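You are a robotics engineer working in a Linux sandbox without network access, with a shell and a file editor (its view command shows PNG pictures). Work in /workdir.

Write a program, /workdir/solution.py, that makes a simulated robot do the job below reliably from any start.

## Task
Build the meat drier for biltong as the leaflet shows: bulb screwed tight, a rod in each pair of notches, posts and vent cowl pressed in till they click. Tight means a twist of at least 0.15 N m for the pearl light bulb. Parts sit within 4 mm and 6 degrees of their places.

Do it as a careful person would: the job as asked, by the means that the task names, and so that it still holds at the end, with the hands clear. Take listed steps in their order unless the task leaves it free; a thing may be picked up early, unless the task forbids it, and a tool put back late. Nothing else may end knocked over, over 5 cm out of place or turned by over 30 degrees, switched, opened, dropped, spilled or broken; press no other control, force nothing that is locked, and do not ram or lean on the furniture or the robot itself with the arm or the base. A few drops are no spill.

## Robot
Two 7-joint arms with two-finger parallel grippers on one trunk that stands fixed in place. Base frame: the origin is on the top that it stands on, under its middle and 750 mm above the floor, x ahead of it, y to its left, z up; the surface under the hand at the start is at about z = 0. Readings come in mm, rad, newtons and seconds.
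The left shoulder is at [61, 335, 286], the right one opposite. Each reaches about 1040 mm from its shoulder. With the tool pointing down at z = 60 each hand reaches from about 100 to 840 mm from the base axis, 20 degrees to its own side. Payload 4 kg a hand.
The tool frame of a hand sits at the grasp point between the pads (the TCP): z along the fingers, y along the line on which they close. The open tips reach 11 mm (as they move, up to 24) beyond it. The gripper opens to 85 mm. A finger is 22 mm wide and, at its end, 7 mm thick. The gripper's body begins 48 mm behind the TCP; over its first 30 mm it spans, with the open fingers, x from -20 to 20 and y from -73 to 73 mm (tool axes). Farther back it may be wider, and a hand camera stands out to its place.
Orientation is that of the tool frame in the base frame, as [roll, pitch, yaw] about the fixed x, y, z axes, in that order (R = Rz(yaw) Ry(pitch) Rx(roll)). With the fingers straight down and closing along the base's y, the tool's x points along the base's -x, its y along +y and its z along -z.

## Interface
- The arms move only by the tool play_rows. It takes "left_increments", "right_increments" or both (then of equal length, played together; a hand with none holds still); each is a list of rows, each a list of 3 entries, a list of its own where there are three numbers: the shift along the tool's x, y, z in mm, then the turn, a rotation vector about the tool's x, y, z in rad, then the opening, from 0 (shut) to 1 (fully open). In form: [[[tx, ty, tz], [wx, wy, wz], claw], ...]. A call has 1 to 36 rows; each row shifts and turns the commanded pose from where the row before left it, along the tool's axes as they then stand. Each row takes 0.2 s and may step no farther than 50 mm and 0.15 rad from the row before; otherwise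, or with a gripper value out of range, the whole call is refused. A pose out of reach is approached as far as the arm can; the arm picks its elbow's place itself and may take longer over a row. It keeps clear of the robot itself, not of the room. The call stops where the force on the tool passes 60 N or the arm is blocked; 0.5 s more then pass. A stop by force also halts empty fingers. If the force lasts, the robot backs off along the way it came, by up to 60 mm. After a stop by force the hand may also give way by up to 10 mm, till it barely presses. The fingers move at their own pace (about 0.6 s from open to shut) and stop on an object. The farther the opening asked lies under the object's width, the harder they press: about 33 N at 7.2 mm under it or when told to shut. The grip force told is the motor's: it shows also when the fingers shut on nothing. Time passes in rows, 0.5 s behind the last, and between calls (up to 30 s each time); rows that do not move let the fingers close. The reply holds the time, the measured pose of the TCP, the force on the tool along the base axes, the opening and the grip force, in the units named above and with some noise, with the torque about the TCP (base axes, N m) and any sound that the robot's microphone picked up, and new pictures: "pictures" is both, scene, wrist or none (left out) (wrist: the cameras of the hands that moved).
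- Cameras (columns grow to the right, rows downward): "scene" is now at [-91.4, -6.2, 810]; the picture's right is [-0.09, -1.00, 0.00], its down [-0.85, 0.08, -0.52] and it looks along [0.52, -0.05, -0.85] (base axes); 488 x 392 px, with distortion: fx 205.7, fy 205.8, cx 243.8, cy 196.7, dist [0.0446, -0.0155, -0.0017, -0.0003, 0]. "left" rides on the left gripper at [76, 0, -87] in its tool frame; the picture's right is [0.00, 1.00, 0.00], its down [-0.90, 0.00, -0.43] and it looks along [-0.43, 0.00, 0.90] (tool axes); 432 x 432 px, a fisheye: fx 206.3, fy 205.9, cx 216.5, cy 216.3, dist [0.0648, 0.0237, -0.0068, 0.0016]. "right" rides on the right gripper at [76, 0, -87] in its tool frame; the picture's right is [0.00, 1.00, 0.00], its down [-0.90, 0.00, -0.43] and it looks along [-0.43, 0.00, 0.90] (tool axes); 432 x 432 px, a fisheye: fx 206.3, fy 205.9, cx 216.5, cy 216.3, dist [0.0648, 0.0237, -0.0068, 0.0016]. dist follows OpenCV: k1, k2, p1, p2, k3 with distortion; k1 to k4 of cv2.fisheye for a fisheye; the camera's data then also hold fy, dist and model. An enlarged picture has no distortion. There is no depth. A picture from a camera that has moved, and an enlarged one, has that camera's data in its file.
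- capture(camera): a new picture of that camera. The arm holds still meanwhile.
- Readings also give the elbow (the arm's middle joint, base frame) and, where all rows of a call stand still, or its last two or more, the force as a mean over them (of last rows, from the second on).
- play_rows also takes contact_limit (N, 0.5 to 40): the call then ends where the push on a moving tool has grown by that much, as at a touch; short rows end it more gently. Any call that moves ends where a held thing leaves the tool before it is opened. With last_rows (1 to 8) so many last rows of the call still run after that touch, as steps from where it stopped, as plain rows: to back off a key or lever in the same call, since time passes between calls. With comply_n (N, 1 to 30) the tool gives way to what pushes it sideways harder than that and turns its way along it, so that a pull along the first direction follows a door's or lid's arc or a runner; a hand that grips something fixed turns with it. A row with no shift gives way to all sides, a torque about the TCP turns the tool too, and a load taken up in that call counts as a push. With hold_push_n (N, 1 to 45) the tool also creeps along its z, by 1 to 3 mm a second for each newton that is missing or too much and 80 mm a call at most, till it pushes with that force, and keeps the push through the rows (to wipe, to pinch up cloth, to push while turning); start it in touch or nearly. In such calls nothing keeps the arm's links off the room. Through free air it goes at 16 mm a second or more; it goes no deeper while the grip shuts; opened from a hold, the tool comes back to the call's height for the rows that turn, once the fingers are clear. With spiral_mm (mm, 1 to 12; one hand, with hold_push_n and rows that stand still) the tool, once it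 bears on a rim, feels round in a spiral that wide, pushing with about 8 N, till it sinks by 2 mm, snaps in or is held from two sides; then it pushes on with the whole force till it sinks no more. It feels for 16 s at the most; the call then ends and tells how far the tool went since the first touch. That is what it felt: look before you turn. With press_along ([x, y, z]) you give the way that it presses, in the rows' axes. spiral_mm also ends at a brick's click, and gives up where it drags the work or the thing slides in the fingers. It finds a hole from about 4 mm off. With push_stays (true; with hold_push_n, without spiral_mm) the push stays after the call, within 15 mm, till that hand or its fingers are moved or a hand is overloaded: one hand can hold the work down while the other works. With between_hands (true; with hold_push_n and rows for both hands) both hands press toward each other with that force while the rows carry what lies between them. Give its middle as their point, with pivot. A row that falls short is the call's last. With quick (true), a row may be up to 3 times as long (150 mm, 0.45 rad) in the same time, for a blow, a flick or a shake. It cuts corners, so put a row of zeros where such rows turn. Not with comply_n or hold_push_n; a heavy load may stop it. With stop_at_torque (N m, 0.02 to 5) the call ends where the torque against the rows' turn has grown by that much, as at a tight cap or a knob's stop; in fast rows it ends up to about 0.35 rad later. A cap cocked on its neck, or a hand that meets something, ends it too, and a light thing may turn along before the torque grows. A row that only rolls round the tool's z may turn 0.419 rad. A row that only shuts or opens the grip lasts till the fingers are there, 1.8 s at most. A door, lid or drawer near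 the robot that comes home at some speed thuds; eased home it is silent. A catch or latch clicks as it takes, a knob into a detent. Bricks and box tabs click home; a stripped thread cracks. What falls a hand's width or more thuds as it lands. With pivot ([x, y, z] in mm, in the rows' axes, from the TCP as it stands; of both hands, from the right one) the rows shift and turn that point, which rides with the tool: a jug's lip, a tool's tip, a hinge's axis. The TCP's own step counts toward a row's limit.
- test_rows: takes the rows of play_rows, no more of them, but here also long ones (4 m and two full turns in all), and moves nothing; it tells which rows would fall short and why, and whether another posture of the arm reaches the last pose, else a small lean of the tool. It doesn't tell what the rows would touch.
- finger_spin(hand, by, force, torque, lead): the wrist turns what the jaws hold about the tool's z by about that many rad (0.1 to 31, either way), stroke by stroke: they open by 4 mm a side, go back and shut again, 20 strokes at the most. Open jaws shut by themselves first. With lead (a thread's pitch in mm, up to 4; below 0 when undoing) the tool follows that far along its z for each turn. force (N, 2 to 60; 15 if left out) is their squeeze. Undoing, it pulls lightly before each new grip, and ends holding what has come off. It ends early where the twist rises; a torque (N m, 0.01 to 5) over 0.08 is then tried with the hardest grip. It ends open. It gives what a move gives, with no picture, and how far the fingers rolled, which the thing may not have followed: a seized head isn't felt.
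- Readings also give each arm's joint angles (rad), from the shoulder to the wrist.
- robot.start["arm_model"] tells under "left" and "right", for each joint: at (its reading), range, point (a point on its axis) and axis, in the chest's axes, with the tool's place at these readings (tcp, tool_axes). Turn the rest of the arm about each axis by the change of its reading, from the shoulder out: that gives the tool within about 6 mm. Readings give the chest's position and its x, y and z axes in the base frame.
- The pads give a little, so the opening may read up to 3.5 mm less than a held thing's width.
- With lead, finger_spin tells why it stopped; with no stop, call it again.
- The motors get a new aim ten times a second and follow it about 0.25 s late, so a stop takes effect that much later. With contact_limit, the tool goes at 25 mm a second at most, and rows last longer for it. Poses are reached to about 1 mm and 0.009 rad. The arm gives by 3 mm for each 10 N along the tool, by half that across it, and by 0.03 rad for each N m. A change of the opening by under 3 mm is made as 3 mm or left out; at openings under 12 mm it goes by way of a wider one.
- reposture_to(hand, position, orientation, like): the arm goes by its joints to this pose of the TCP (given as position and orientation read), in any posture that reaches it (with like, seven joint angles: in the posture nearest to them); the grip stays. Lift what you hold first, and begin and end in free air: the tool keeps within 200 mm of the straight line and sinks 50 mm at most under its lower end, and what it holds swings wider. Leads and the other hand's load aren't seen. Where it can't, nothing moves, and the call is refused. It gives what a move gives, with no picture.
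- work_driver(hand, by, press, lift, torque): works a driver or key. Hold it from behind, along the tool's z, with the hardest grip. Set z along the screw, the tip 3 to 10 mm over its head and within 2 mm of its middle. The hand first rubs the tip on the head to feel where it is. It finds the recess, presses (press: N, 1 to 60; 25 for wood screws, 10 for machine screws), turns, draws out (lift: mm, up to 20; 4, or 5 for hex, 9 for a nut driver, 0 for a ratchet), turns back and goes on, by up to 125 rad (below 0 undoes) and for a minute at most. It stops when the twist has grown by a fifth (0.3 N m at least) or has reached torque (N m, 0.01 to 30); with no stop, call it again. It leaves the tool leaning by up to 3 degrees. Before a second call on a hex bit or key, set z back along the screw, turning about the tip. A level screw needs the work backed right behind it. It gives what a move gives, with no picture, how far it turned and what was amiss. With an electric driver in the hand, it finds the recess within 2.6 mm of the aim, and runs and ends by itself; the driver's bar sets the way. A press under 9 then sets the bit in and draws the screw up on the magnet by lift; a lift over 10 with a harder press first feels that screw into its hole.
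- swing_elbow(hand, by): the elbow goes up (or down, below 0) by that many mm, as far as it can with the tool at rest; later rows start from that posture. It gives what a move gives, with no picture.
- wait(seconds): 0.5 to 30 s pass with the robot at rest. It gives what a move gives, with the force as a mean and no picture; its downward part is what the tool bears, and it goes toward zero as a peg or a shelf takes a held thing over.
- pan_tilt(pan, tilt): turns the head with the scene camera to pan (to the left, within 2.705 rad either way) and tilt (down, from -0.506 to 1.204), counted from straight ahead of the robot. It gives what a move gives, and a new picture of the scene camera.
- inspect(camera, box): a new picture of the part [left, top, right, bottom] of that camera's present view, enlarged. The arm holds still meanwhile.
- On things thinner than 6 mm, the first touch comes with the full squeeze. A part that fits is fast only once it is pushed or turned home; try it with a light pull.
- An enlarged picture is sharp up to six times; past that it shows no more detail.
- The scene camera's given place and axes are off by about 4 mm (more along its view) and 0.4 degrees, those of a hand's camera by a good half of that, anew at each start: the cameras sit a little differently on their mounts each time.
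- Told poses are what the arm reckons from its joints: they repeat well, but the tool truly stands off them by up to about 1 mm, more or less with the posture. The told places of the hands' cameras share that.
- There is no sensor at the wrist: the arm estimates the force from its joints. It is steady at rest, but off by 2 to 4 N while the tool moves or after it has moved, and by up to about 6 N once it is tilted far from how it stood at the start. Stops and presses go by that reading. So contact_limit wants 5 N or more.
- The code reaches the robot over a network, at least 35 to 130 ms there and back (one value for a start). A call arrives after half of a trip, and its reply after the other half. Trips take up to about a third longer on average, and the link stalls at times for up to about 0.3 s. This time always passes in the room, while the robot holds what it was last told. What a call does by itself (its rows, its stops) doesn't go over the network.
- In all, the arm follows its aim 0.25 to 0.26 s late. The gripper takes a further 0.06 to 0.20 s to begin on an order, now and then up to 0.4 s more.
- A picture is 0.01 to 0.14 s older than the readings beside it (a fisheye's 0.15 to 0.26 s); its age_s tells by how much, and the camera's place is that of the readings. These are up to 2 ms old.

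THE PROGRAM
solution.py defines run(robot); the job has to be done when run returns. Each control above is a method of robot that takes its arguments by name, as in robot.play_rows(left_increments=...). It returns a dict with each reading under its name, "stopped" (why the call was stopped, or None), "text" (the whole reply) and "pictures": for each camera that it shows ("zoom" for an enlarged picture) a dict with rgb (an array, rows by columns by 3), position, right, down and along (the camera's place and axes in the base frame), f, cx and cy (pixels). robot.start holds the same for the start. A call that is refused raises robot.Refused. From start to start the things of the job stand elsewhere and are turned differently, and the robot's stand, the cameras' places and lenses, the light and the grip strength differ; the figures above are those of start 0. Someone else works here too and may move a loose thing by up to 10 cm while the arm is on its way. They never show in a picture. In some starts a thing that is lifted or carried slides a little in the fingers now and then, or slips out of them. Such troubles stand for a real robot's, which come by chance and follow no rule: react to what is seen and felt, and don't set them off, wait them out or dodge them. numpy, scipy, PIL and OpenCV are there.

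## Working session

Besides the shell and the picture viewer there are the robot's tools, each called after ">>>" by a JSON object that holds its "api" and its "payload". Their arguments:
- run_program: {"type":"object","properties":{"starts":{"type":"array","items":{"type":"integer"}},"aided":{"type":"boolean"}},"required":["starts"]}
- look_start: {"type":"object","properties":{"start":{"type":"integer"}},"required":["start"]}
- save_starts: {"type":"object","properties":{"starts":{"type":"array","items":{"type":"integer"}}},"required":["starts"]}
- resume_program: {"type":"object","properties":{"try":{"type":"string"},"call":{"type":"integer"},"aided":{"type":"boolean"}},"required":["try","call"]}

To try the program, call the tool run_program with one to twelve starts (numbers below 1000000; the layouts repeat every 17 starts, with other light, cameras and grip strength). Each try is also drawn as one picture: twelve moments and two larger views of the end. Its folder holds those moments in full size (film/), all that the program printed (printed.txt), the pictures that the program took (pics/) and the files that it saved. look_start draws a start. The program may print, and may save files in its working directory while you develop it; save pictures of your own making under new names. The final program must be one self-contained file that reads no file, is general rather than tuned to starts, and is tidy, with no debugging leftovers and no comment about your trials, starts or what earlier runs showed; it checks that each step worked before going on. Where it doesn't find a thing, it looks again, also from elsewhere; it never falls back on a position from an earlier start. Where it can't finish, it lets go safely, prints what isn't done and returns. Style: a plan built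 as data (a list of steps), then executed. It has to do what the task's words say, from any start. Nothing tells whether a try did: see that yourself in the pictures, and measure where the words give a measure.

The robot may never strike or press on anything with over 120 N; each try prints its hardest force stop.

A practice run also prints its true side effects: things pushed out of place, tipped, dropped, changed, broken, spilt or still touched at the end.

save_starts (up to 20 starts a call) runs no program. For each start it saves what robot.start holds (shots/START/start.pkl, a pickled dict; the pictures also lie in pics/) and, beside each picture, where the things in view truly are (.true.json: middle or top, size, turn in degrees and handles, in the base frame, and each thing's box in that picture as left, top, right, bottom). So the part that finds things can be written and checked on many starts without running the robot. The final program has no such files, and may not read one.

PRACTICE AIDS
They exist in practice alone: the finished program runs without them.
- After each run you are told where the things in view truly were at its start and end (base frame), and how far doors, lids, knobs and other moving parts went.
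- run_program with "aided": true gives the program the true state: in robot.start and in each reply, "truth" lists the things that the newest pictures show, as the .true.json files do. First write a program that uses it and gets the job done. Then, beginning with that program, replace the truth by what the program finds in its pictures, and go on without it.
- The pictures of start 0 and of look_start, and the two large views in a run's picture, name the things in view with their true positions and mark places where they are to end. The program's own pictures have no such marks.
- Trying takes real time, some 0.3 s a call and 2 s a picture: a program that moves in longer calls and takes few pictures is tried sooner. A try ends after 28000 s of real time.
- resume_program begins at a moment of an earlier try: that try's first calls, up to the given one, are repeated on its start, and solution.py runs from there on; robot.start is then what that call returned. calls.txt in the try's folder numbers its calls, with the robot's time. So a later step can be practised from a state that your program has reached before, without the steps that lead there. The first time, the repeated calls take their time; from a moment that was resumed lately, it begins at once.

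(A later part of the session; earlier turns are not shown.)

```bash
cd /workdir && wc -l src/* && cat src/a_core* src/b_shapes*
```

```text
  297 src/a_core.py
  371 src/b_shapes.py
  123 src/c_kinds.py
  120 src/d_relief.py
   56 src/e_mover.py
  260 src/f_seeker.py
  410 src/g_builder.py
   30 src/h_plan.py
 1667 total
"""Builds the biltong drier with the right arm. Lengths are in mm, angles in degrees, poses are 4 x 4 matrices."""
import itertools
from contextlib import suppress
from dataclasses import dataclass, field
from functools import cache

import cv2
import numpy as np
from scipy import ndimage, sparse
from scipy.sparse.csgraph import dijkstra
from scipy.spatial.transform import Rotation

X, Y, Z = np.eye(3)


class Trouble(Exception):
    """Something did not go as planned; the step is tried anew from what is seen."""


class Lost(Exception):
    """The job can't go on."""


# ---------------------------------------------------------------- geometry

def unit(v):
    return v / np.maximum(np.linalg.norm(v, axis=-1, keepdims=True), 1e-9)


def frame(position=(0, 0, 0), rotation=np.eye(3)):
    pose = np.eye(4)
    pose[:3, :3], pose[:3, 3] = rotation, position
    return pose


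def shift(x=0., y=0., z=0.):
    return frame((x, y, z))


def turn(vector):
    """The turn about a vector by its length in degrees."""
    return frame(rotation=Rotation.from_rotvec(np.radians(vector)).as_matrix())


def inverse(pose):
    return frame(-pose[:3, :3].T @ pose[:3, 3], pose[:3, :3].T)


def apply(pose, points):
    return np.asarray(points) @ pose[:3, :3].T + pose[:3, 3]


def turn_of(pose):
    return np.degrees(Rotation.from_matrix(pose[:3, :3]).as_rotvec())


def nudged(pose, by):
    """The pose shifted by by[:3] and turned by by[3:], both in its own axes."""
    return pose @ frame(by[:3], turn(by[3:])[:3, :3])


def moved(pose, by):
    return frame(pose[:3, 3] + by, pose[:3, :3])


def angle(a, b):
    return np.degrees(np.arccos(np.clip(unit(a) @ unit(b), -1, 1)))


def swing(a, b):
    """The shortest turn from direction a to direction b, as a vector."""
    return unit(np.cross(a, b)) * angle(a, b)


def heading(pose):
    return np.degrees(np.arctan2(pose[1, 0], pose[0, 0]))


def upright(position, yaw=0.):
    return moved(turn(Z * yaw), position)


def hand_pose(position, yaw, lean=(0, 0, 0)):
    """Fingers down, turned by yaw about the vertical and then leant by a level turn."""
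    return moved(turn(lean) @ turn(Z * yaw) @ turn(Y * 180), position)


def spread(low, high, step):
    """Evenly spaced values from low to high, no more than a step apart."""
    return np.linspace(low, high, int(np.ceil((high - low) / step)) + 1)


def lattice(*axes):
    return np.stack(np.meshgrid(*axes, indexing='ij'), -1).reshape(-1, len(axes)).astype(float)


# ---------------------------------------------------------------- pictures

class Picture:
    """A picture and its camera. mount corrects the camera's told pose; boxes are what may hide things in it."""

    def __init__(self, data, mount=np.zeros(6), arm_boxes=()):
        self.data, self.mount = data, mount
        self.arm_boxes = self.boxes = list(arm_boxes)
        axes = Rotation.from_matrix(np.column_stack([data['right'], data['down'], data['along']]))
        self.told = frame(data['position'], axes.as_matrix())
        self.size = np.array(self.rgb.shape[1::-1])
        self.tones = np.sqrt(self.rgb + 8)
        self.maps = {}

    @property
    def rgb(self):
        return self.data['rgb'].astype(np.float32)

    @property
    def pose(self):
        return nudged(self.told, self.mount)

    @property
    def eye(self):
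        return self.pose[:3, 3]

    def project(self, points):
        return self.pixels(apply(inverse(self.pose), points))

    def pixels(self, points):
        """The pixels of points that are given in the camera's own axes."""
        data, k = self.data, self.data.get('dist')
        x, y, z = np.moveaxis(points, -1, 0)
        if data.get('model') == 'fisheye':
            r = np.hypot(x, y) + 1e-9
            t = np.minimum(np.arctan2(r, z), 1.5)
            scale = t * (1 + t * t * (k[0] + t * t * (k[1] + t * t * (k[2] + t * t * k[3])))) / r
            a, b = x * scale, y * scale
        else:
            z = np.maximum(z, 1e-3)
            a, b = np.clip(x / z, -2, 2), np.clip(y / z, -2, 2)
            if k is not None:
                r = a * a + b * b
                scale = 1 + r * (k[0] + r * (k[1] + r * k[4]))
                a, b = (a * scale + 2 * k[2] * a * b + k[3] * (r + 2 * a * a),
                        b * scale + 2 * k[3] * a * b + k[2] * (r + 2 * b * b))
        return np.stack([data['f'] * a + data['cx'], data.get('fy', data['f']) * b + data['cy']], -1)

    def shows(self, points):
        """Which points lie inside the picture and behind none of the boxes."""
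        local = apply(inverse(self.pose), points)
        pixels = self.pixels(local)
        seen = (local[:, 2] > 5) & np.all((pixels > 3) & (pixels < self.size - 4), axis=1)
        if self.data.get('model') == 'fisheye':
            seen &= np.linalg.norm(pixels - self.size / 2, axis=1) < .53 * self.size[0]
        if self.boxes:
            poses, halves = (np.array(column) for column in zip(*self.boxes))
            start = (self.eye - poses[:, None, :3, 3]) @ poses[:, :3, :3]
            rays = (points - self.eye) @ poses[:, :3, :3] + 1e-9
            ends = (-halves[:, None] - start) / rays, (halves[:, None] - start) / rays
            enter, leave = np.minimum(*ends).max(2), np.maximum(*ends).min(2)
            seen &= ~((enter < leave) & (enter > 0) & (enter < 1)).any(0)
        return seen

    def scale(self, point):
        """Pixels per mm at a point."""
        steps = self.project(point + np.eye(3)) - self.project(point)
        return np.linalg.det(steps.T @ steps) ** .25

    def edges(self, blur):
        """For each pixel, how clearly an edge runs there, as a vector at twice the angle of its normal."""
        level = round(2 * np.log2(np.clip(blur / .7, 1, 32)))
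        if level not in self.maps:
            blur = .7 * 2 ** (level / 2)
            fine = max(.7, blur / 2.5)
            smooth = cv2.GaussianBlur(self.tones, (0, 0), fine)
            slope = (cv2.Scharr(smooth, -1, 1, 0) + 1j * cv2.Scharr(smooth, -1, 0, 1)) * (fine / 32)
            doubled = (slope ** 2).sum(2) / ((abs(slope) ** 2).sum(2) + .15 ** 2)
            doubled = cv2.GaussianBlur(np.dstack([doubled.real, doubled.imag]), (0, 0), blur * .8)
            self.maps[level] = np.rint(doubled * 127).astype(np.int8)
        return self.maps[level]

    def agreement(self, pixels, normals, blur):
        """How clearly edges with these normals run through the pixels, from -1 to 1."""
        found, (a, b) = self.at(self.edges(blur), pixels), normals.T
        return (found[..., 0] * (a * a - b * b) + found[..., 1] * (2 * a * b)) / 127

    def likeness(self, colour, pixels):
        """How well the pixels match one of COLOURS, from 0 to 1."""
        if colour not in self.maps:
            smooth = cv2.GaussianBlur(self.rgb, (0, 0), 1) + 4
            self.maps[colour] = (np.clip(COLOURS[colour](*np.moveaxis(smooth, 2, 0)), 0, 1) * 255).astype(np.uint8)
        return self.at(self.maps[colour], pixels) / 255

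    def at(self, image, pixels):
        column, row = np.moveaxis(np.clip(np.rint(pixels), 0, self.size - 1).astype(int), -1, 0)
        return image[row, column]


COLOURS = {
    'wood': lambda r, g, b: (r / b - 1.2) * 4,
    'brown': lambda r, g, b: np.minimum((r / g - 1.2) * 5, (150 - g) / 50),
    'red': lambda r, g, b: np.minimum((r / g - 1.45) * 3, (b / g - .7) * 8),
    'pale': lambda r, g, b: np.minimum((.33 - abs(np.log(r / b) - .08)) * 8, (g - 45) / 50),
    'grey': lambda r, g, b: (.4 - abs(np.log(r / b))) * 6,
}


# ---------------------------------------------------------------- the arm

class Arm:
    """One arm: its measured pose, the commanded one (aim), one it has just passed (behind), what replies said."""

    def __init__(self, robot, side):
        self.robot, self.side, self.said = robot, side, ''
        self.read(robot.start)
        self.aim, self.behind, self.opening = self.pose, self.pose, min(self.width, 85)
        joints = np.array(robot.start['arm_model'][side]['point'])
        self.shoulder = robot.start['chest position'] + joints[1] @ np.array(robot.start['chest axes'])
        self.upper_arm, self.forearm = np.linalg.norm(joints[[3, 5]] - joints[[1, 3]], axis=1)
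        self.hand_length = np.linalg.norm(robot.start['arm_model'][side]['tcp'] - joints[5])

    def read(self, reply):
        self.reply, self.said = reply, self.said + reply['text']
        axes = Rotation.from_euler('xyz', reply[self.side + '_orientation']).as_matrix()
        self.pose = frame(reply[self.side + '_position'], axes)
        self.width = reply[self.side + '_grip_width']

    def call(self, control, **arguments):
        """Runs a control that moves this arm by itself, and takes up the pose where it ends."""
        self.read(getattr(self.robot, control)(hand=self.side, **arguments))
        self.aim = self.pose

    def reposture(self, pose):
        """Goes to a pose in free air by the joints, and ends with the elbow up."""
        bearing = self.bearing(self.wrist(pose))
        joints = np.radians((bearing, 20, 0, 80, 0, 85, self.split(pose)[0] - bearing + 170))
        self.call('reposture_to', position=pose[:3, 3].tolist(), like=joints.tolist(),
                  orientation=Rotation.from_matrix(pose[:3, :3]).as_euler('xyz').tolist())

    def wrist(self, pose):
        return pose[:3, 3] - self.hand_length * pose[:3, 2]

    def bearing(self, point):
        x, y, _ = point - self.shoulder
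        return np.degrees(np.arctan2(y, x))

    def split(self, pose):
        """The yaw and lean of a hand pose; the yaw lies within the one turn that the wrist can make."""
        lean = swing(-Z, pose[:3, 2])
        lowest = self.bearing(self.wrist(pose)) - 345
        return (heading(turn(-lean) @ pose) - 180 - lowest) % 360 + lowest, lean

    def elbow(self, pose):
        """Where the elbow is at a hand pose if it is kept up."""
        span = self.wrist(pose) - self.shoulder
        length = np.linalg.norm(span)
        along = min((self.upper_arm ** 2 - self.forearm ** 2 + length ** 2) / (2 * length), self.upper_arm)
        up = unit(Z - unit(span) * unit(span)[2])
        return self.shoulder + along * unit(span) + np.sqrt(self.upper_arm ** 2 - along ** 2) * up

    def spans(self, wrists):
        distance = np.linalg.norm(wrists - self.shoulder, axis=-1)
        return (distance > 300) & (distance < self.upper_arm + self.forearm - 15)

    def ceiling(self, places, pose):
        """How high the hand can go with ease over some places, turned as in a pose."""
        way = places + self.wrist(pose) - pose[:3, 3] - self.shoulder
        spare = (self.upper_arm + self.forearm - 45) ** 2 - (way[:, :2] ** 2).sum(1)
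        return np.sqrt(np.maximum(spare, 0)) - way[:, 2]

    def reaches(self, pose):
        wrist = self.wrist(pose)
        return (self.spans(wrist) and 15 < angle(wrist - self.elbow(pose), pose[:3, 2]) < 109
                and -310 < self.split(pose)[0] - self.bearing(wrist) < -20)

    def between(self, start, end, step, arc):
        """The poses on the straight way from start to end, at most a step and an arc apart."""
        (yaw0, lean0), (yaw1, lean1) = self.split(start), self.split(end)
        way = end[:3, 3] - start[:3, 3]
        count = max(np.linalg.norm(way) / step, (abs(yaw1 - yaw0) + np.linalg.norm(lean1 - lean0)) / arc, 1)
        return [hand_pose(start[:3, 3] + way * t, yaw0 + (yaw1 - yaw0) * t, lean0 + (lean1 - lean0) * t)
                for t in spread(0, 1, 1 / count)[1:]]

    def go(self, *goals, step=35, arc=7, opening=None, rest=0, **options):
        """Moves through the goals and rests for some rows; returns why the move was stopped, if it was."""
        self.opening = self.opening if opening is None else opening
        poses = [self.aim]
        for goal in goals:
            poses += self.between(poses[-1], goal, step, arc)
        poses += [poses[-1]] * rest
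        steps = [inverse(a) @ b for a, b in zip(poses, poses[1:])]
        rows = [[s[:3, 3].tolist(), np.radians(turn_of(s)).tolist(), self.opening / 85] for s in steps]
        for first in range(0, len(rows), 36):
            self.read(self.robot.play_rows(**{self.side + '_increments': rows[first:first + 36]}, **options))
            if self.reply['stopped']:
                break
        reached = np.argmin([np.linalg.norm(pose[:3, 3] - self.pose[:3, 3]) for pose in poses])
        self.behind, lag = poses[max(reached - 2, 0)], inverse(self.pose) @ poses[-1]
        self.aim = nudged(self.pose, np.r_[np.clip(lag[:3, 3], -.8, .8), np.clip(turn_of(lag), -.4, .4)])
        return self.reply['stopped']
# ---------------------------------------------------------------- shapes

def block(low, high, step=4):
    """Points on the faces of a box."""
    points = lattice(*(spread(a, b, step) if b > a else [a] for a, b in zip(low, high)))
    return points[np.any(np.isclose(points, low) | np.isclose(points, high), axis=1)]


def corners(low, high):
    return lattice(*zip(low, high))


def circle(radius, z, count=32):
    t = np.arange(count) * 2 * np.pi / count
    return np.column_stack([radius * np.cos(t), radius * np.sin(t), np.full(count, z)])


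def oblong(half_x, half_y, z, x=0, y=0):
    return np.array([[x + a * half_x, y + b * half_y, z] for a, b in ((1, 1), (-1, 1), (-1, -1), (1, -1))])


def lathe(profile, step=None):
    """Points on the surface that a profile of (radius, z) sweeps; with a step, filled in between."""
    profile = np.array(profile, float)
    if step:
        profile = np.vstack([a + (b - a) * spread(0, 1, step / np.linalg.norm(b - a))[:, None]
                             for a, b in zip(profile, profile[1:])])
    return np.vstack([circle(radius, z, 40) for radius, z in profile])


def pieces(starts, ends, step=8):
    """Lines cut into short pieces, as an array of (start, end)."""
    counts = np.ceil(np.linalg.norm(ends - starts, axis=1) / step + 1e-6).astype(int)
    line = np.repeat(np.arange(len(counts)), counts)
    part = np.arange(len(line)) - np.repeat(np.cumsum(counts) - counts, counts)
    way = (ends - starts)[line] / counts[line, None]
    first = starts[line] + way * part[:, None]
    return np.stack([first, first + way], axis=1)


def mark(points, facing=Z, closed=True):
    """A line that shows from the side that it faces, as an array of (start, end, facing)."""
    points = np.array(points, float)
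    cut = pieces(points, np.roll(points, -1, 0)) if closed else pieces(points[:-1], points[1:])
    return np.concatenate([cut, np.broadcast_to(facing, (len(cut), 1, 3))], axis=1)


class Shape:
    """What shows of a thing: the outline of its convex hulls, its marks, and the colour at some spots."""

    def __init__(self, hulls=(), marks=(), colour=None, spots=()):
        self.hulls, self.colour, self.spots = hulls, colour, np.array(spots, float)
< truncated lines 360-409 >
...y([15, 47, 14])), (shift(-43, 0, -102), np.array([12, 21, 17]))]
    for side in (1, -1):
        for a, b, half_x, half_thick in (((half + 3.6, tip), (half + 3.6, tip - 38), 11, 3.6),
                                         ((half + 6, tip - 22), (half + 26, tip - 52), 13, 6),
                                         ((half + 26, tip - 47), elbow, 13, 6),
                                         ((half + 8, tip - 40), (14, -77), 19.5, 6.5)):
            boxes.append(link((side * a[0], a[1]), (side * b[0], b[1]), half_x, half_thick))
    return boxes


def finger_tip(width):
    """How far the finger tips reach beyond the TCP at an opening."""
    return np.sqrt(57.5 ** 2 - (width / 2 - 5.7) ** 2) - 33


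@cache
def hand_points(width):
    boxes = hand_boxes(width) + [(shift(40, 0, -125), np.array([40, 20, 12]))]
    return np.vstack([apply(pose, block(-half, half, 7 if half[1] < 7 else 16)) for pose, half in boxes]
                     + [circle(48, z, 16) for z in range(-140, -340, -25)])


# The board's and the base's frames lie in the middle of their top faces, the bulb's in the middle of its
# globe, the rod's in its middle, and those of all other parts in the middle of their undersides.
BOARD_HALF, BOARD_THICK = (440, 170), 12
STANDS = [(x, -125) for x in (230, 286, 342, 398)]
END_RACKS, PANE_RACKS = [(225, 60), (280, 60)], [(340, 60), (400, 60)]
CRADLES = [(0, y) for y in (-61, -103, -145)]
BLOCKS = ([(x, y, 16, 16, 24) for x, y in STANDS] + [(x + a, y, 4, 9, 18) for x, y in CRADLES for a in (-73, 73)]
          + [(x + a, y + side * b, 3, 12, 15) for racks, b in ((END_RACKS, 35.5), (PANE_RACKS, 56))
             for x, y in racks for a in (-5, 5) for side in (-1, 1)])
BASE_HALF, BASE_THICK, BASE_LEVEL = (112, 82), 28, 40
HOLES = [(x, y) for x in (-90, 90) for y in (-60, 60)]
HOLE_DEPTH, POST_LENGTH, PANEL_HEIGHT, NOTCH_DEPTH = 18, 218, 198, 24
LID_LEVEL = 191.5
NOTCHES = (-30, 0, 30)
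GLOBE = [(22.5 * np.sin(t), 22.5 * np.cos(t)) for t in np.radians(np.arange(0, 181, 12))]
GLASS = GLOBE[:11] + [(13.2, -24)]
CAP = [(13, -24), (13, -42), (7, -47.5)]
GUARD = [(28.3, 0), (28.3, 86), (27.2, 89.5), (0, 94)]
COWL_HEAD = [(27.5, 9), (28, 24), (25.8, 27.1), (19.5, 29.7), (10, 31.5), (0, 32)]
COWL_STEM = [(19, 0), (20.5, 9)]


def checker(z, x=0, y=0):
    """The pattern on a post's top."""
    return [mark(oblong(4, 4, z, x, y))] + [mark(oblong(2.55, 2.55, z, x + a, y + b))
                                            for a in (-6.55, 6.55) for b in (-6.55, 6.55)]


def plate_marks(low, high):
    """The edges of the base or the lid."""
    top, bottom = oblong(*BASE_HALF, high), oblong(*BASE_HALF, low)
    return [mark(top)] + [mark(bottom[[k - 1, k]], side, False) for k, side in enumerate((X, Y, -X, -Y))]


def panel_marks(half, notches):
    top = [(half, PANEL_HEIGHT)]
    for x in notches[::-1]:
        side = [(8.5, PANEL_HEIGHT), (4.5, PANEL_HEIGHT - 7), (4.5, PANEL_HEIGHT - NOTCH_DEPTH)]
        top += [(x + a, z) for a, z in side] + [(x - a, z) for a, z in side[::-1]]
    top += [(-half, PANEL_HEIGHT)]
    marks = []
    for y in (-1.5, 1.5):
        marks.append(mark([(x, y, z) for x, z in top + [(-half, 8), (3 - half, 0), (half - 3, 0), (half, 8)]], Y * y))
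        for x in (-half, half):
            marks.append(mark([(x, y, 8), (x, y, PANEL_HEIGHT)], X * x, closed=False))
    return marks + [mark(oblong((a - b) / 2, 1.5, za, (a + b) / 2)) for (a, za), (b, zb) in zip(top, top[1:]) if za == zb]


BOARD = Shape(marks=[mark(oblong(*BOARD_HALF, 0))])
LEAFLET_CORNERS = np.array([(-210, -75, 4), (210, -75, 4), (210, 76, 265), (-210, 76, 265)])
LEAFLET = Shape(marks=[mark(LEAFLET_CORNERS, np.zeros(3))], colour='pale',
                spots=[(x, -75 + 151 * t, 4 + 261 * t) for x in (-205, -70, 70, 205) for t in (.02, .5, .98)])
HOLDER_MARKS = [mark(circle(19.1, 28)), mark(circle(14.7, 28))]
HOLDER = Shape(marks=HOLDER_MARKS, colour='pale', spots=circle(16.7, 28, 8))
BASE = Shape(marks=plate_marks(-BASE_THICK, 0) + [mark(oblong(10.55, 10.55, 0, x, y)) for x, y in HOLES],
             colour='wood', spots=oblong(60, 55, 0))
BASE_AND_HOLDER = Shape(marks=[BASE.marks] + HOLDER_MARKS)
FRAME = Shape(marks=[m for x, y in HOLES for m in checker(POST_LENGTH - HOLE_DEPTH, x, y)])
RING = Shape(marks=[mark(circle(20.3, 14.5)), mark(circle(15, 14.5))], colour='wood', spots=circle(17.6, 14.5, 8))
BALL = Shape([lathe(GLOBE)], colour='pale', spots=np.vstack([circle(14, 0, 8), [(0, 0, 0)]]))
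BULB = Shape([lathe(GLASS), lathe(CAP)], colour='pale', spots=circle(12, 0, 6))
GUARD_SHAPE = Shape([lathe(GUARD)], [mark(circle(27.2, 89.5))], 'grey', circle(14, 92, 6))
GROOVES = [mark([(x, 10, 30), (x, 10, 205)], Y, False) @ turn(Z * yaw)[:3, :3] for x in (-2, 2) for yaw in (0, 90, 180, 270)]
POST = Shape([corners((-10, -10, 0), (10, 10, POST_LENGTH - 5))], checker(POST_LENGTH) + GROOVES)
VENT_MARKS = [mark(oblong(35, 25, y, 0, 48)[:, (0, 2, 1)], Y * y) for y in (-1.5, 1.5)]
END_PANEL = Shape(marks=panel_marks(55, NOTCHES) + VENT_MARKS, colour='pale',
                  spots=[(x, 0, PANEL_HEIGHT - 3) for x in (-46, -15, 15, 46)])
PANE = Shape(marks=panel_marks(85, ()))
ROD = Shape([lathe([(4, -102), (4, 102)])], [mark(circle(4, z, 12), np.zeros(3)) for z in (-102, 102) * 3],
            'brown', Z * spread(-98, 98, 28)[:, None])
COLLAR_MARKS = [mark(circle(27, 33)), mark(circle(21.5, 33))]
COLLAR = Shape(marks=COLLAR_MARKS, colour='wood', spots=circle(40, 20, 8))
LID = Shape(marks=COLLAR_MARKS + plate_marks(0, 16.6), colour='wood', spots=oblong(95, 65, 16.6))
TOP = Shape(marks=[LID.marks + np.array([[1], [1], [0]]) * Z * LID_LEVEL])
COWL = Shape([lathe(COWL_HEAD), lathe(COWL_STEM)], [mark(circle(28, 24))], 'red', circle(17, 24, 8))


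# ---------------------------------------------------------------- matching shapes to pictures

def rate(shape, pose, pictures, blur, turns=None, shifts=np.zeros((1, 3)), count=100):
    """How well a shape matches the pictures, from about 0 to 1, after each of some small turns and shifts."""
    total, weight, hue = 0, 25, 0
    for picture in pictures:
        sample = shape.sample(picture, pose, count)
        if sample is None:
            continue
        points, normals, length = sample

        def pixels(local):
            world = apply(pose, local)
            return picture.project((world if turns is None else world @ turns.transpose(0, 2, 1)) + shifts[:, None])

        match = picture.agreement(pixels(points), normals, blur * picture.scale(apply(pose, points.mean(0)))).mean(1)
        if shape.colour:
            spots = shape.spots[picture.shows(apply(pose, shape.spots))]
            if len(spots):
                match *= .3 + .7 * picture.likeness(shape.colour, pixels(spots)).mean(1)
        share = min(length, 100 + length / 4)
        total, weight = total + match * share, weight + share
    return total / weight + np.zeros(len(shifts))


def quality(shape, pose, pictures, blur=.5):
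    return rate(shape, pose, pictures, blur, count=200)[0]


def evidence(shape, pose, pictures):
    """How much speaks for a shape being at the height of a pose, by those of its edges that tell heights apart."""
    total = 0
    for picture in pictures:
        sample = shape.sample(picture, pose, 300)
        if sample is not None:
            points, normals, length = apply(pose, sample[0]), *sample[1:]
            pixels, scale = picture.project(points), picture.scale(apply(pose, sample[0]).mean(0))
            shifts = ((picture.project(points + Z) - pixels) * normals).sum(1) / scale
            match = picture.agreement(pixels, normals, .5 * scale)
            total += (np.minimum((shifts / .4) ** 2, 1) * (match - .15)).mean() * length
    return total


def narrow(shape, pose, pictures, doubt, pivot=None, rounds=8, finest=.4):
    """The best pose near a guess, by a random search that narrows down.

    doubt holds the likely shifts and turns along the axes of pivot (by default level, at the shape's middle)."""
    pivot = frame(apply(pose, shape.middle)) if pivot is None else pivot
    random, doubt, strayed = np.random.default_rng(0), np.array(doubt, float), np.zeros(6)
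    axes, root = pivot[:3, :3], np.diag(doubt)
    for _ in range(rounds):
        steps = random.standard_normal((300, 6)) @ root
        steps[0] = 0
        turns = Rotation.from_rotvec(np.radians(steps[:, 3:]) @ axes.T).as_matrix()
        shifts = pivot[:3, 3] + steps[:, :3] @ axes.T - turns @ pivot[:3, 3]
        sizes = np.sort(steps.std(0) * np.r_[1, 1, 1, [shape.radius / 80] * 3])
        scores = rate(shape, pose, pictures, np.clip(sizes[-2] / 2, finest, 4), turns, shifts, 80)
        order = np.argsort(.005 * (((strayed + steps) / (doubt + 1e-3)) ** 2).sum(1) - scores)
        best = order[0]
        change, strayed = frame(shifts[best], turns[best]), strayed + steps[best]
        pose, pivot = change @ pose, frame(apply(change, pivot[:3, 3]), axes)
        near = steps[order[:25]] - steps[best]
        values, vectors = np.linalg.eigh(.5 * near.T @ near / len(near) + .1 * root.T @ root)
        root = (vectors * np.sqrt(np.maximum(values, 0))).T
    return pose


def trace(picture, pixels, normals, reach):
    """The offset along each normal to the clearest edge nearby, and that edge's weight."""
    offsets = np.arange(-np.ceil(reach) - 2, np.ceil(reach) + 2.1, .5)
    tangents = normals @ np.array([[0., -1], [1, 0]])
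    profile = 0
    for along in (-3, -1.5, 0, 1.5, 3):
        at = ((pixels + along * tangents)[:, None] + offsets[:, None] * normals[:, None]).astype(np.float32)
        profile = profile + cv2.remap(picture.tones, at[..., 0], at[..., 1], cv2.INTER_LINEAR) / 5
    slope = np.linalg.norm(ndimage.gaussian_filter1d(profile, 1.6, axis=1, order=1), axis=2) * 2
    peaks = (slope[:, 1:-1] > slope[:, :-2]) & (slope[:, 1:-1] >= slope[:, 2:])
    merit = peaks * slope[:, 1:-1] / (slope[:, 1:-1] + .25) * np.exp(-(offsets[1:-1] / reach) ** 2)
    row, best = np.arange(len(pixels)), merit.argmax(1) + 1
    before, peak, after = (slope[row, best + i] for i in (-1, 0, 1))
    fraction = np.clip((after - before) / (2 * (2 * peak - before - after) + 1e-9), -.5, .5)
    return offsets[best] + fraction / 2, peaks[row, best - 1] * peak ** 2 / (peak ** 2 + .15 ** 2)


def solve(shape, pictures, arrange, doubt, reach):
    """Least squares on traced edges. arrange(values) sets things up and gives the shape's pose."""
    doubt = np.array(doubt, float)
    values = np.zeros(len(doubt))
    for near in (reach, reach * .7, reach * .5, reach * .35, reach * .25):
        pose, found = arrange(values * doubt), []
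        for picture in pictures:
            sample = shape.sample(picture, pose, 250)
            if sample is not None:
                points, normals, length = sample
                pixels = picture.project(apply(pose, points))
                wide = np.clip(near * picture.scale(apply(pose, points.mean(0))), 1.5, 20)
                offsets, weights = trace(picture, pixels, normals, wide)
                found.append((picture, points, normals, pixels + normals * offsets[:, None],
                              weights * min(1, length / 1500), wide / 2.5))
        if not found:
            break

        def misses(trial):
            placed = arrange(trial * doubt)
            return np.concatenate([((picture.project(apply(placed, points)) - pixels) * normals).sum(1)
                                   for picture, points, normals, pixels, _, _ in found])

        miss = misses(values)
        slopes = np.column_stack([(misses(values + step) - miss) / 1e-3 for step in np.eye(len(doubt)) * 1e-3])
        weights = np.concatenate([f[4] for f in found])
        widths = np.concatenate([np.full(len(f[4]), f[5]) for f in found])
        step = np.zeros(len(doubt))
        for _ in range(6):
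            trust = slopes.T * (weights / (1 + ((miss + slopes @ step) / widths) ** 2) / 4)
            step = -np.linalg.solve(trust @ slopes + np.eye(len(doubt)), trust @ miss + values)
        values = values + step
    return arrange(values * doubt)


def polish(shape, pose, pictures, doubt, pivot=None, reach=1.5):
    pivot = frame(apply(pose, shape.middle)) if pivot is None else pivot
    return solve(shape, pictures, lambda by: nudged(pivot, by) @ inverse(pivot) @ pose, doubt, reach)


def locate(shape, pose, pictures, doubt, pivot=None):
    """The pose of a shape near a guess, and how well it matches there."""
    pose = polish(shape, narrow(shape, pose, pictures, doubt, pivot), pictures, doubt, pivot)
    return pose, quality(shape, pose, pictures)


def scan(shape, pictures, places, attitudes, keep, apart, blur=2.5):
    """The best matching poses, some way apart, among all places (n x 3) and attitudes (poses at the origin)."""
    _, tiles = np.unique(places[:, :2] // 90, axis=0, return_inverse=True)
    scores = np.zeros((len(places), len(attitudes)))
    for tile in range(tiles.max() + 1):
        inside = tiles.ravel() == tile
        middle = places[inside].mean(0)
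        for index, attitude in enumerate(attitudes):
            pose = moved(attitude, middle)
            aim = apply(pose, shape.middle)
            near = sorted((p for p in pictures if p.shows(aim[None])[0]), key=lambda p: -p.scale(aim))[:4]
            if near:
                scores[inside, index] = rate(shape, pose, near, blur, shifts=places[inside] - middle, count=50)
    best, found = scores.max(1), []
    while len(found) < keep and best.max() > 0:
        index = best.argmax()
        found.append(moved(attitudes[scores[index].argmax()], places[index]))
        best[np.linalg.norm(places[:, :2] - places[index, :2], axis=1) < apart] = 0
    return found


def board_in(pictures):
    """The pose of the big blue board and how well it matches; the first picture shows the whole table."""
    picture, cell = pictures[0], 15
    smooth = cv2.GaussianBlur(picture.rgb, (0, 0), 1) + 4
    blueness = np.log(smooth[..., 2] / smooth[..., 0])
    steps = np.arange(-1100, 1100, cell)
    size = tuple(2 * half // cell | 1 for half in BOARD_HALF)
    best = {cast: (-np.inf, None) for cast in (.15, .05, -.05, -.15)}
    for yaw in range(0, 180, 3):
        points = apply(upright(Z * BOARD_THICK, yaw), lattice(steps, steps, [0]))
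        behind_mast = (points[:, 0] < 60) & (abs(points[:, 1]) < 130)
        near = picture.shows(points) & ~behind_mast & (np.linalg.norm(points, axis=1) < 1100)
        for cast in best:
            blue = np.clip((picture.at(blueness, picture.project(points)) - cast) / .1, 0, 1) * near
            blue = blue.reshape(len(steps), -1)
            score = 1.5 * ndimage.uniform_filter(blue, size) - ndimage.uniform_filter(blue, np.add(size, 6))
            if score.max() > best[cast][0]:
                best[cast] = score.max(), upright(points[score.argmax()], yaw)
    found = [locate(BOARD, pose, pictures, (15, 15, 0, 0, 0, 2)) for _, pose in best.values()]
    return max(found, key=lambda f: f[1])
```

```bash
cd /workdir && python3 rep.py 039 600; cat mk.py
```

```text
039_start53 done 15 9:E[1,4,0]
039_start54 done 15 0:slid | 9:slid,E[0,-1,4]
039_start55 done 15 4:slid | 5:slid | 8:slid,E[2,0,7] | 14:seek,aside,repick
039_start57 done 15 0:slid,E[-4,1,0] | 8:E[0,0,5] | 9:slid,E[0,0,8]
039_start58 done 15 0:slid
039_start60 done 15 0:again | 5:slid | 8:E[0,0,4]
039_start63 done 15 
039_start66 done 15 1:MOVED leaflet,MOVED guard,"the guard does not show where it was",seek,repick | 4:touch,slid | 10:"the fingers did not close on the rod",repick | 11:E[-3,0,-1] | 12:E[-3,1,0],"the rod slipped out of the fingers" | 14:aside,repick
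import sys,dev
s=dev.build()
if len(sys.argv)>1 and sys.argv[1]=='final': pass
else: s+=open('/workdir/hooks.py').read().replace('%OPT%',','.join(sys.argv[1:]))
open('/workdir/solution.py','w').write(s)
compile(s,'solution.py','exec'); print(len(s.split('\n')),'lines')
```

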